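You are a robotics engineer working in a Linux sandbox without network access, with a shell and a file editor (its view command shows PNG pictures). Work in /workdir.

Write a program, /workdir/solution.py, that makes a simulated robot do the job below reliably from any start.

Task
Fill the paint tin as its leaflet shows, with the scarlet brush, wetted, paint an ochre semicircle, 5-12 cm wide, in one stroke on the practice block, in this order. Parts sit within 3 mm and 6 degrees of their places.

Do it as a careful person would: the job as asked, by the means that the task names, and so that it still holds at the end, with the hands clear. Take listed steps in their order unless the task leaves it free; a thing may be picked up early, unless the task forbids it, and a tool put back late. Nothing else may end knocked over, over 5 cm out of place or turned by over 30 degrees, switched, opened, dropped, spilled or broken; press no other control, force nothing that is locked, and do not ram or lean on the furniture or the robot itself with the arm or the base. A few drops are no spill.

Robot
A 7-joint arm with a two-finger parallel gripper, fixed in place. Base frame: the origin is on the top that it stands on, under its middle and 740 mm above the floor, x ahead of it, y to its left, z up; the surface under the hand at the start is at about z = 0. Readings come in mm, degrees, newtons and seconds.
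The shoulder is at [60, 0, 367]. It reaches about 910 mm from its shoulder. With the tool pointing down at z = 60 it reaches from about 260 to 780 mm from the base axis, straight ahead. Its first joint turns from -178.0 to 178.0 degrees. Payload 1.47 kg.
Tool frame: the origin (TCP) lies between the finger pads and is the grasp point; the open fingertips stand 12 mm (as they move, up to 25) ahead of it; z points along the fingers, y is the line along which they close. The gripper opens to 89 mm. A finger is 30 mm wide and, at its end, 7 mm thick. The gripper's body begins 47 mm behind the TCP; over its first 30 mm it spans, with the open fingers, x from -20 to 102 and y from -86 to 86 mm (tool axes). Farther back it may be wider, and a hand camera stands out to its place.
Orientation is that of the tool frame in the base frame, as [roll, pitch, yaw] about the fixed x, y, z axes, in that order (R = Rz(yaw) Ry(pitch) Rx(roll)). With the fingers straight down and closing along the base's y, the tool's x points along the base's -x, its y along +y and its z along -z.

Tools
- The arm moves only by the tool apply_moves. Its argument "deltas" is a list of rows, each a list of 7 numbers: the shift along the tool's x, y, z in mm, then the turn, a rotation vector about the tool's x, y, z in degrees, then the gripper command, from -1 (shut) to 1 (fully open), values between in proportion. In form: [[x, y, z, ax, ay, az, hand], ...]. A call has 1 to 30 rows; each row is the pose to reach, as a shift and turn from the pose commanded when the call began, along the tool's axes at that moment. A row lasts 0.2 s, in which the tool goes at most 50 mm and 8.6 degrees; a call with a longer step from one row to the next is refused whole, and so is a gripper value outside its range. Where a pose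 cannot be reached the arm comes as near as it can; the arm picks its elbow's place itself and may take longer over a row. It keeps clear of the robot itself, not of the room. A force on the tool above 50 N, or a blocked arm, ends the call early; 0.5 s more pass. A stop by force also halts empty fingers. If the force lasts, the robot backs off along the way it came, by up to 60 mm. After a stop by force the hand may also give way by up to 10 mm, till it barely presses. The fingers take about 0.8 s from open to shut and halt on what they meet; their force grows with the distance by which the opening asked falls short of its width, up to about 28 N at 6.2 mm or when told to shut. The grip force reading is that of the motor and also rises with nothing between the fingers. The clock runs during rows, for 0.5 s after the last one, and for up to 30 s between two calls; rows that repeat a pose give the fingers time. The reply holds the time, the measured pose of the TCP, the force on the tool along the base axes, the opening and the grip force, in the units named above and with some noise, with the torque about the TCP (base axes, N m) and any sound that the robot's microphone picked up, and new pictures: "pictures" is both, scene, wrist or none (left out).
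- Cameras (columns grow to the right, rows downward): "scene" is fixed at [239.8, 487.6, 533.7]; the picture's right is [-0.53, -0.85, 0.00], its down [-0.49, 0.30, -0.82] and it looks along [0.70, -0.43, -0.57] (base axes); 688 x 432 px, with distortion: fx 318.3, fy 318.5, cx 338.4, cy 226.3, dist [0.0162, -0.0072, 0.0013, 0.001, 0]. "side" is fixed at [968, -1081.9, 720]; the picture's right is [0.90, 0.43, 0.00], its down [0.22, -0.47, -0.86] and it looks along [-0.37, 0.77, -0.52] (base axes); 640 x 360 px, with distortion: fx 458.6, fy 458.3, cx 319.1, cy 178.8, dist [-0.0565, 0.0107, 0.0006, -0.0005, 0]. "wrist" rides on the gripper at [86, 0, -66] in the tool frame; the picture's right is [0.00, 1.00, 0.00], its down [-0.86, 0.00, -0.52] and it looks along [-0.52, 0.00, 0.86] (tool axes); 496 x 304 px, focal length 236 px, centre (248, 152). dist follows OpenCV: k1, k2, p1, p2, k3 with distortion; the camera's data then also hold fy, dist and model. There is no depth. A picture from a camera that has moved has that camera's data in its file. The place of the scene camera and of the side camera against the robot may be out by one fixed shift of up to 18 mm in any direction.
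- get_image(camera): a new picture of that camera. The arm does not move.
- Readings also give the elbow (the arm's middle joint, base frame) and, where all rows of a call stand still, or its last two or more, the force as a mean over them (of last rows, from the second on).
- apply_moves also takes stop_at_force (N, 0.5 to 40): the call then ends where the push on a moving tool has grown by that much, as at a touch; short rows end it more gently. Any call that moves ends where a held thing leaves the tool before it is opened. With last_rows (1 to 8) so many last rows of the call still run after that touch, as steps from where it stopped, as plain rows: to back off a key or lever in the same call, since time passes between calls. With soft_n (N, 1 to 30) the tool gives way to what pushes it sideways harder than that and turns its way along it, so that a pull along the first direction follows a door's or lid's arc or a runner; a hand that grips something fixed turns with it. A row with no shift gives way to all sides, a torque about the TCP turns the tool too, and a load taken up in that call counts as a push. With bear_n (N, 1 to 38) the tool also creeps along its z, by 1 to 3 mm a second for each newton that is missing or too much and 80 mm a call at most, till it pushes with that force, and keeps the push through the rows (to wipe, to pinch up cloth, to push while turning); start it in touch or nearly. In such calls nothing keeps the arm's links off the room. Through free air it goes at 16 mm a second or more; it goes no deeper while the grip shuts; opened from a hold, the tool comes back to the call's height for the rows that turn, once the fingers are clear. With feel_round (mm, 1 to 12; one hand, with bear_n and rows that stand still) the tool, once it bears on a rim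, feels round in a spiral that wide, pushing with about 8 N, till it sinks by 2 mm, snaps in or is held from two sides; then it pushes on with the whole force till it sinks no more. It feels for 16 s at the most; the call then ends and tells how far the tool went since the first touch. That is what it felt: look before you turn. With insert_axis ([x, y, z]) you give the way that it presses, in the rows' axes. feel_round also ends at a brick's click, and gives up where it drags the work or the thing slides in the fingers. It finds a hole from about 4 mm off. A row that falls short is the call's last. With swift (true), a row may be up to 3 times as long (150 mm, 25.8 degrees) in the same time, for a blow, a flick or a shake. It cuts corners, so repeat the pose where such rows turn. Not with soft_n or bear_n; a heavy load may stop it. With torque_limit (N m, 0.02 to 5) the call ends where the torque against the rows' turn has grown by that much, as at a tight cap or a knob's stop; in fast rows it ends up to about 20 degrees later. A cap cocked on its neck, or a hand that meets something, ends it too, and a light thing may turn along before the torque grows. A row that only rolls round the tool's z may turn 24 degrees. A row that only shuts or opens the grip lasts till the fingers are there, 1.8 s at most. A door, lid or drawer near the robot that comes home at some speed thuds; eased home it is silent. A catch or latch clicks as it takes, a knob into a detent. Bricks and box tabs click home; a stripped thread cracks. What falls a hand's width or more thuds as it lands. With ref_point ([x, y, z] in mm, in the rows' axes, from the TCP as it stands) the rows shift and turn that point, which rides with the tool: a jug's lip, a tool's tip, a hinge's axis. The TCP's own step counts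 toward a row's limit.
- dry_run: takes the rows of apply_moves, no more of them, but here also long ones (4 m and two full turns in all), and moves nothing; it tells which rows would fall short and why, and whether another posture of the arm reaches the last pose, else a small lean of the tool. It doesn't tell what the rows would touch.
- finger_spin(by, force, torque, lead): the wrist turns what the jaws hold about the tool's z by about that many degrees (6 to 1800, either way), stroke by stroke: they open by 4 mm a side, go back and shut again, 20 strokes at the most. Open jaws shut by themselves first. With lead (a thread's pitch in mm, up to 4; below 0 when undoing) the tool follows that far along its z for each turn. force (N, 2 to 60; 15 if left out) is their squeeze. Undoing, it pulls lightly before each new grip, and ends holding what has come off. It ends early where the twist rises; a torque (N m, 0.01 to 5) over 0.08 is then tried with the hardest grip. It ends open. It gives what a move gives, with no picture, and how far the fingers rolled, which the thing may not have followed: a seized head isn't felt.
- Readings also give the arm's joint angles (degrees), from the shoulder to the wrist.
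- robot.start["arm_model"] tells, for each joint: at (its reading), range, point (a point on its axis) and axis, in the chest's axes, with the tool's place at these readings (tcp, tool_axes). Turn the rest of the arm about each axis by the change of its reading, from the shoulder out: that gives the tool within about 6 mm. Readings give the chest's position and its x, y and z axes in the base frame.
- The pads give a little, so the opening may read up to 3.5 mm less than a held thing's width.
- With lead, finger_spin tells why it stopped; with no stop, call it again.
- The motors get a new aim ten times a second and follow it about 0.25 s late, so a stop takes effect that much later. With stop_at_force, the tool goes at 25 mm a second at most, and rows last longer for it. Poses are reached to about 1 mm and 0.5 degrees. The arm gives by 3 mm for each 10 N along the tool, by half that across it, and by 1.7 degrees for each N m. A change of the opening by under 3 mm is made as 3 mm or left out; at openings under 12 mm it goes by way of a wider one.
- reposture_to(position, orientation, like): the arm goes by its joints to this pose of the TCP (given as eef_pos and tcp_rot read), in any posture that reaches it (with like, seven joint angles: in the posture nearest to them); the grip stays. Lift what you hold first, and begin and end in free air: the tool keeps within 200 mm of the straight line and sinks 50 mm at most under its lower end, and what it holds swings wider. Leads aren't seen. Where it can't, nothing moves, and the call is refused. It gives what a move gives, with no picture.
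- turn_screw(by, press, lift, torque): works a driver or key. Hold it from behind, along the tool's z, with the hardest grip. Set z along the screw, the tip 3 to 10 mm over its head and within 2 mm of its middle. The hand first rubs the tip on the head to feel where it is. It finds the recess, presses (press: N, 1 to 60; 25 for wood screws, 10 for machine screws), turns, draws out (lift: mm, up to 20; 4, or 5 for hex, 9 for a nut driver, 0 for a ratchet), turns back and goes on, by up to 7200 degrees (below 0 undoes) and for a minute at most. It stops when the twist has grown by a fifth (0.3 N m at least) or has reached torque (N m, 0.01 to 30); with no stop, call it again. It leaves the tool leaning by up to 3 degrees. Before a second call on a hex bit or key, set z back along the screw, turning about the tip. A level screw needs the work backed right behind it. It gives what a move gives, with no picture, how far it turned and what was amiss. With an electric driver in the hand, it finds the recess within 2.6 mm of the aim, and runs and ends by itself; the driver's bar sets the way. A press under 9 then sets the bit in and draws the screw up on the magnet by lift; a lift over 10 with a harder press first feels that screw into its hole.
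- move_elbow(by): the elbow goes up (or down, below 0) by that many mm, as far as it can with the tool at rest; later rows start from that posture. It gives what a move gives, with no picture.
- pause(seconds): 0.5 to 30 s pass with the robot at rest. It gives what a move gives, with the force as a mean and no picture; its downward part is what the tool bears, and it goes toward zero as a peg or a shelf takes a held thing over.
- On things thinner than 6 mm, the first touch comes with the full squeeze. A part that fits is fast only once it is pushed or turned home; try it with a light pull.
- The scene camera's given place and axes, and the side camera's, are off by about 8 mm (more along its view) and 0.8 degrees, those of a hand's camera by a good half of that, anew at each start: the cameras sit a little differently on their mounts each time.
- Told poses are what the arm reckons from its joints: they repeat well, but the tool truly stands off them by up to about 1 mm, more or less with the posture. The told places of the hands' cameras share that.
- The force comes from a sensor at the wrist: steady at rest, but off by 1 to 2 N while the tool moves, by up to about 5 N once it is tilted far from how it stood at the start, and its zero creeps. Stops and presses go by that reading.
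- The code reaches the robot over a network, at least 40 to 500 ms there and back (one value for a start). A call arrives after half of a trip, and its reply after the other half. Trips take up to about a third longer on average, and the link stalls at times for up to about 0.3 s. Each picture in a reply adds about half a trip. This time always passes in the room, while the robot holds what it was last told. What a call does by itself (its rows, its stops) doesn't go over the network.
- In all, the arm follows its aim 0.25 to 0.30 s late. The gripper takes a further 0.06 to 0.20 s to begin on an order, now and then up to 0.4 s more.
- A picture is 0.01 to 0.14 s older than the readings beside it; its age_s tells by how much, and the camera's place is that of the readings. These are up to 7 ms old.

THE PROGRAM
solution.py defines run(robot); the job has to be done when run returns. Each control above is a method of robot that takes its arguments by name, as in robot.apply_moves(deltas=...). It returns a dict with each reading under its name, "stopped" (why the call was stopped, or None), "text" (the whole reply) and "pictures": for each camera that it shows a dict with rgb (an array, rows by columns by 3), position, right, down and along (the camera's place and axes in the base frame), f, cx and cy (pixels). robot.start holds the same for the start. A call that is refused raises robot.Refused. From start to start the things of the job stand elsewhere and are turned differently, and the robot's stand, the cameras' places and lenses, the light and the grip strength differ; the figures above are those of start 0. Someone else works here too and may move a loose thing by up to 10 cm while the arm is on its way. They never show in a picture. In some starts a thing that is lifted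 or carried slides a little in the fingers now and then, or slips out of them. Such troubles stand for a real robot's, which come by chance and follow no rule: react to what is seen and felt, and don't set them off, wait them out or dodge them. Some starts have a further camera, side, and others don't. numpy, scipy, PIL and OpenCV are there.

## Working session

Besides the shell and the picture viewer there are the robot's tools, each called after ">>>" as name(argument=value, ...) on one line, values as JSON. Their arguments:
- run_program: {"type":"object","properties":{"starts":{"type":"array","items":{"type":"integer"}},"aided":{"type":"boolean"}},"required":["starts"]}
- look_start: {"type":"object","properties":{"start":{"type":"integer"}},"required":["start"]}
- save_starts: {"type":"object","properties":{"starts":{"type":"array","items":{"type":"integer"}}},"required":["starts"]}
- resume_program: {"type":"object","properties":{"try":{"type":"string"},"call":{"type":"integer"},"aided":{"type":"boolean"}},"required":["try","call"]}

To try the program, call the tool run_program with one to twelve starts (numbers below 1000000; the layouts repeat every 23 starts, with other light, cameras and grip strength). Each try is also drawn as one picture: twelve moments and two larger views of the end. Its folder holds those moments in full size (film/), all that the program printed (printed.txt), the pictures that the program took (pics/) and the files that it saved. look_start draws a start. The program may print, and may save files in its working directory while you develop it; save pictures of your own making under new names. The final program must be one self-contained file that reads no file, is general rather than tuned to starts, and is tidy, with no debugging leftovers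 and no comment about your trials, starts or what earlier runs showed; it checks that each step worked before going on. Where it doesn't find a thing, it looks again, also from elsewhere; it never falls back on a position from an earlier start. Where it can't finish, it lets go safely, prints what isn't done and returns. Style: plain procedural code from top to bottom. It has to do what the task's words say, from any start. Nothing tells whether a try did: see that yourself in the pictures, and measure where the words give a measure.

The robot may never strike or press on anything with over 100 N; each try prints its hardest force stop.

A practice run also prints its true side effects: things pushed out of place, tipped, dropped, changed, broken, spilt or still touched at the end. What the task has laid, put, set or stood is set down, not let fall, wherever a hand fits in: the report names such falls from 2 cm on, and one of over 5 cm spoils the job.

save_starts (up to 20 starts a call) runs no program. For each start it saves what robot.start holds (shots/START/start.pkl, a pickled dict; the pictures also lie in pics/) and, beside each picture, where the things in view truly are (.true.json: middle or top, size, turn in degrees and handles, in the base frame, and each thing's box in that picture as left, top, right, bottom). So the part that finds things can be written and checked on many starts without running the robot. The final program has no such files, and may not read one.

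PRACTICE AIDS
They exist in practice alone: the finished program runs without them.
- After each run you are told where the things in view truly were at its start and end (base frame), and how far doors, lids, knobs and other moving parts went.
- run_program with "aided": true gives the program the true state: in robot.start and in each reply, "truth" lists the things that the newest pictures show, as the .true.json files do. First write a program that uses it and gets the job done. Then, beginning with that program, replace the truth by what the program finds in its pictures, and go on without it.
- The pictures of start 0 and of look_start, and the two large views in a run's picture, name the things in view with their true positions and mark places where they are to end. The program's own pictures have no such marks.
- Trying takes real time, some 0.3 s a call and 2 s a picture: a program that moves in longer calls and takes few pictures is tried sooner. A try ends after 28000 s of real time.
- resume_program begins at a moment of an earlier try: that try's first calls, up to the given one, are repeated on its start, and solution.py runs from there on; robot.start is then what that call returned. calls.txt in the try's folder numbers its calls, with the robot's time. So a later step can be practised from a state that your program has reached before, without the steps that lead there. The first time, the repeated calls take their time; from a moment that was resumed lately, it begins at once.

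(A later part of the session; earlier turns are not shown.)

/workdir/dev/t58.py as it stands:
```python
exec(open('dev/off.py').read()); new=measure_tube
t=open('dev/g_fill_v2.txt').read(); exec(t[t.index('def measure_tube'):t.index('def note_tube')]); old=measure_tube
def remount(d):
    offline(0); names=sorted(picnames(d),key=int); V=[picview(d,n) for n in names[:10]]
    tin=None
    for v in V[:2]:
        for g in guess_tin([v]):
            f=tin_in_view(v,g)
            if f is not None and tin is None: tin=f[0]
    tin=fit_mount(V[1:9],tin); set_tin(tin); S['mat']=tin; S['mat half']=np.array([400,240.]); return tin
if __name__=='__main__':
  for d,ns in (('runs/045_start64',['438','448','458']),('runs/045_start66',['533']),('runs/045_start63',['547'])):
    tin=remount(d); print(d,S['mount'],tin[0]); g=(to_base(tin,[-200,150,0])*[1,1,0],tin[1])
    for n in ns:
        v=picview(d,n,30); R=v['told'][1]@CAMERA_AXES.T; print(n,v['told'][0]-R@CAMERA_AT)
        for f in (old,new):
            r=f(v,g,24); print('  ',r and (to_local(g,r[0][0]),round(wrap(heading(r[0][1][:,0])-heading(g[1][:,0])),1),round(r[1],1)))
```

```bash
cd /workdir && cmp solution.py dev/sol_v14.py && cmp solution.py runs/114_start553/solution.py && echo "solution.py is the tested file"; python3 dev/review.py 114; for d in runs/111_start* runs/114_start*; do grep "Trying" $d/printed.txt | cut -c15-60 | sed "s/$/ ${d##*start}/"; done | sort
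```

```text
solution.py is the tested file
542 figures (w x h mm): [(73.5, 45.5)] rgb [254. 212. 109.]
543 figures (w x h mm): [(79.0, 49.0)] rgb [243. 176.  62.]
544 figures (w x h mm): [(77.5, 48.0)] rgb [215. 161.  67.]
545 figures (w x h mm): [(75.0, 48.5)] rgb [235. 180.  66.]
546 figures (w x h mm): [(77.0, 47.0)] rgb [186. 118.  30.]
547 figures (w x h mm): [(76.0, 45.5)] rgb [253. 200.  79.]
548 figures (w x h mm): [(74.5, 45.5)] rgb [227. 190. 102.]
549 figures (w x h mm): [(78.5, 47.5)] rgb [168. 124.  42.]
550 figures (w x h mm): [(76.5, 48.0)] rgb [210. 155.  58.]
551 figures (w x h mm): [(79.0, 46.5)] rgb [194. 154.  71.]
552 figures (w x h mm): [(75.5, 51.0)] rgb [177. 126.  37.]
553 figures (w x h mm): [(77.5, 46.5)] rgb [195. 169.  89.]
it did not go into its place 547
it did not go into its place 552
the arm stopped on its way (the held thing lef 534
the arm stopped on its way (the held thing lef 540
the arm stopped on its way (the held thing lef 549
the brush did not take up enough paint 543
the fingers did not shut on the thing 530
the fingers did not shut on the thing 539
the fingers did not shut on the thing 547
the fingers met something on the way down 530
the fingers met something on the way down 543
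the pan did not show as it was 540
the pan did not show as it was 547
the pan did not show as it was 551
the thing slipped out of the fingers 534
the thing slipped out of the fingers 535
the thing slipped out of the fingers 543
```

View /workdir/v/a.png

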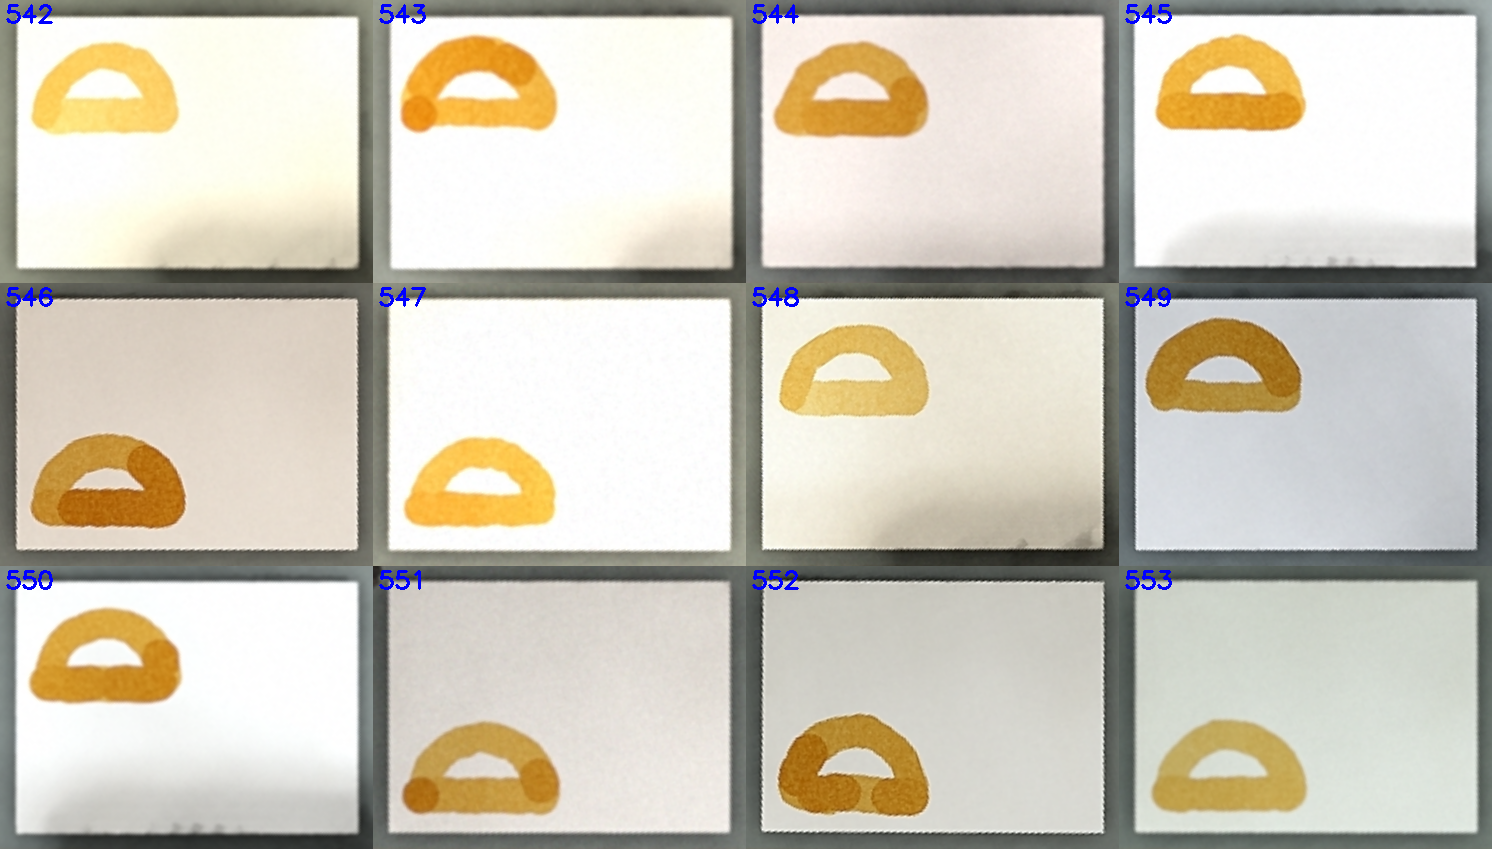

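View /workdir/v/b.png

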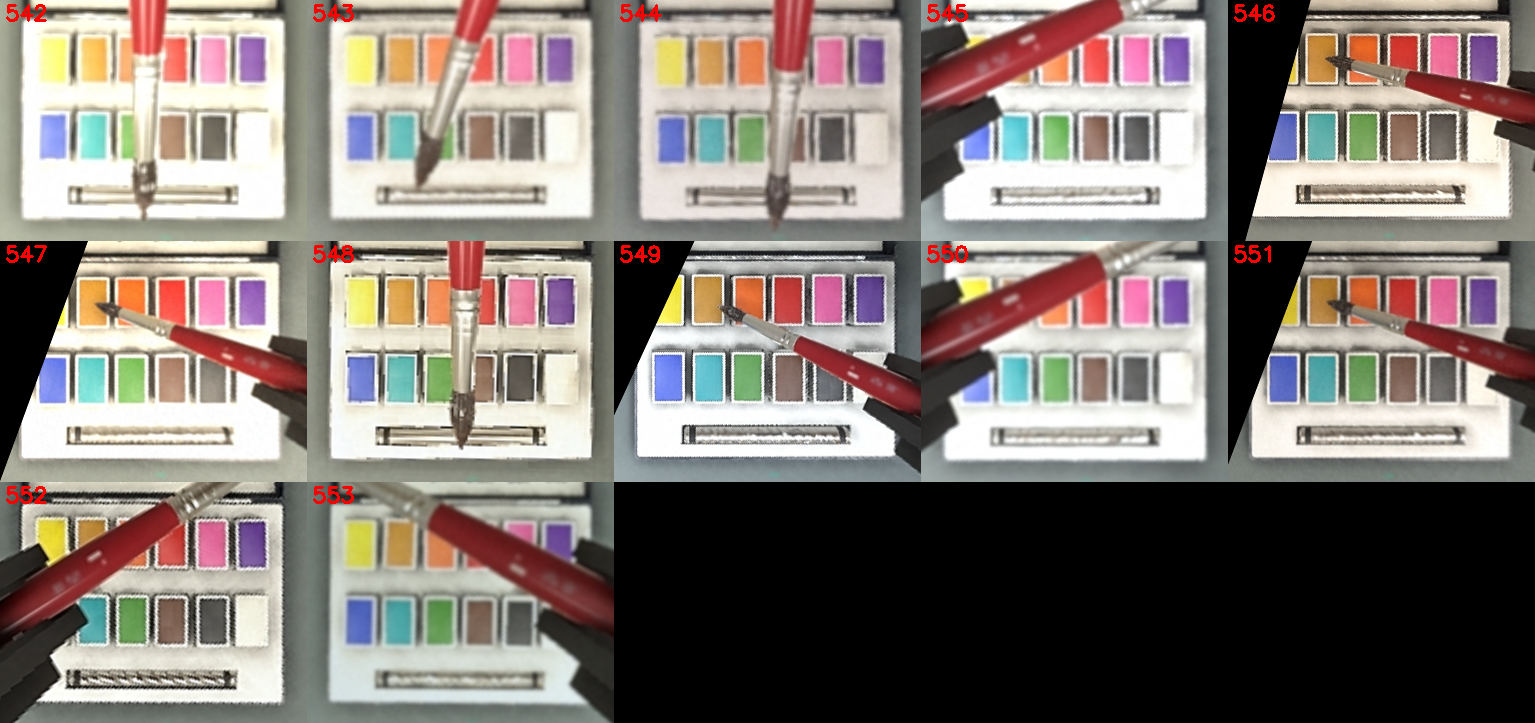

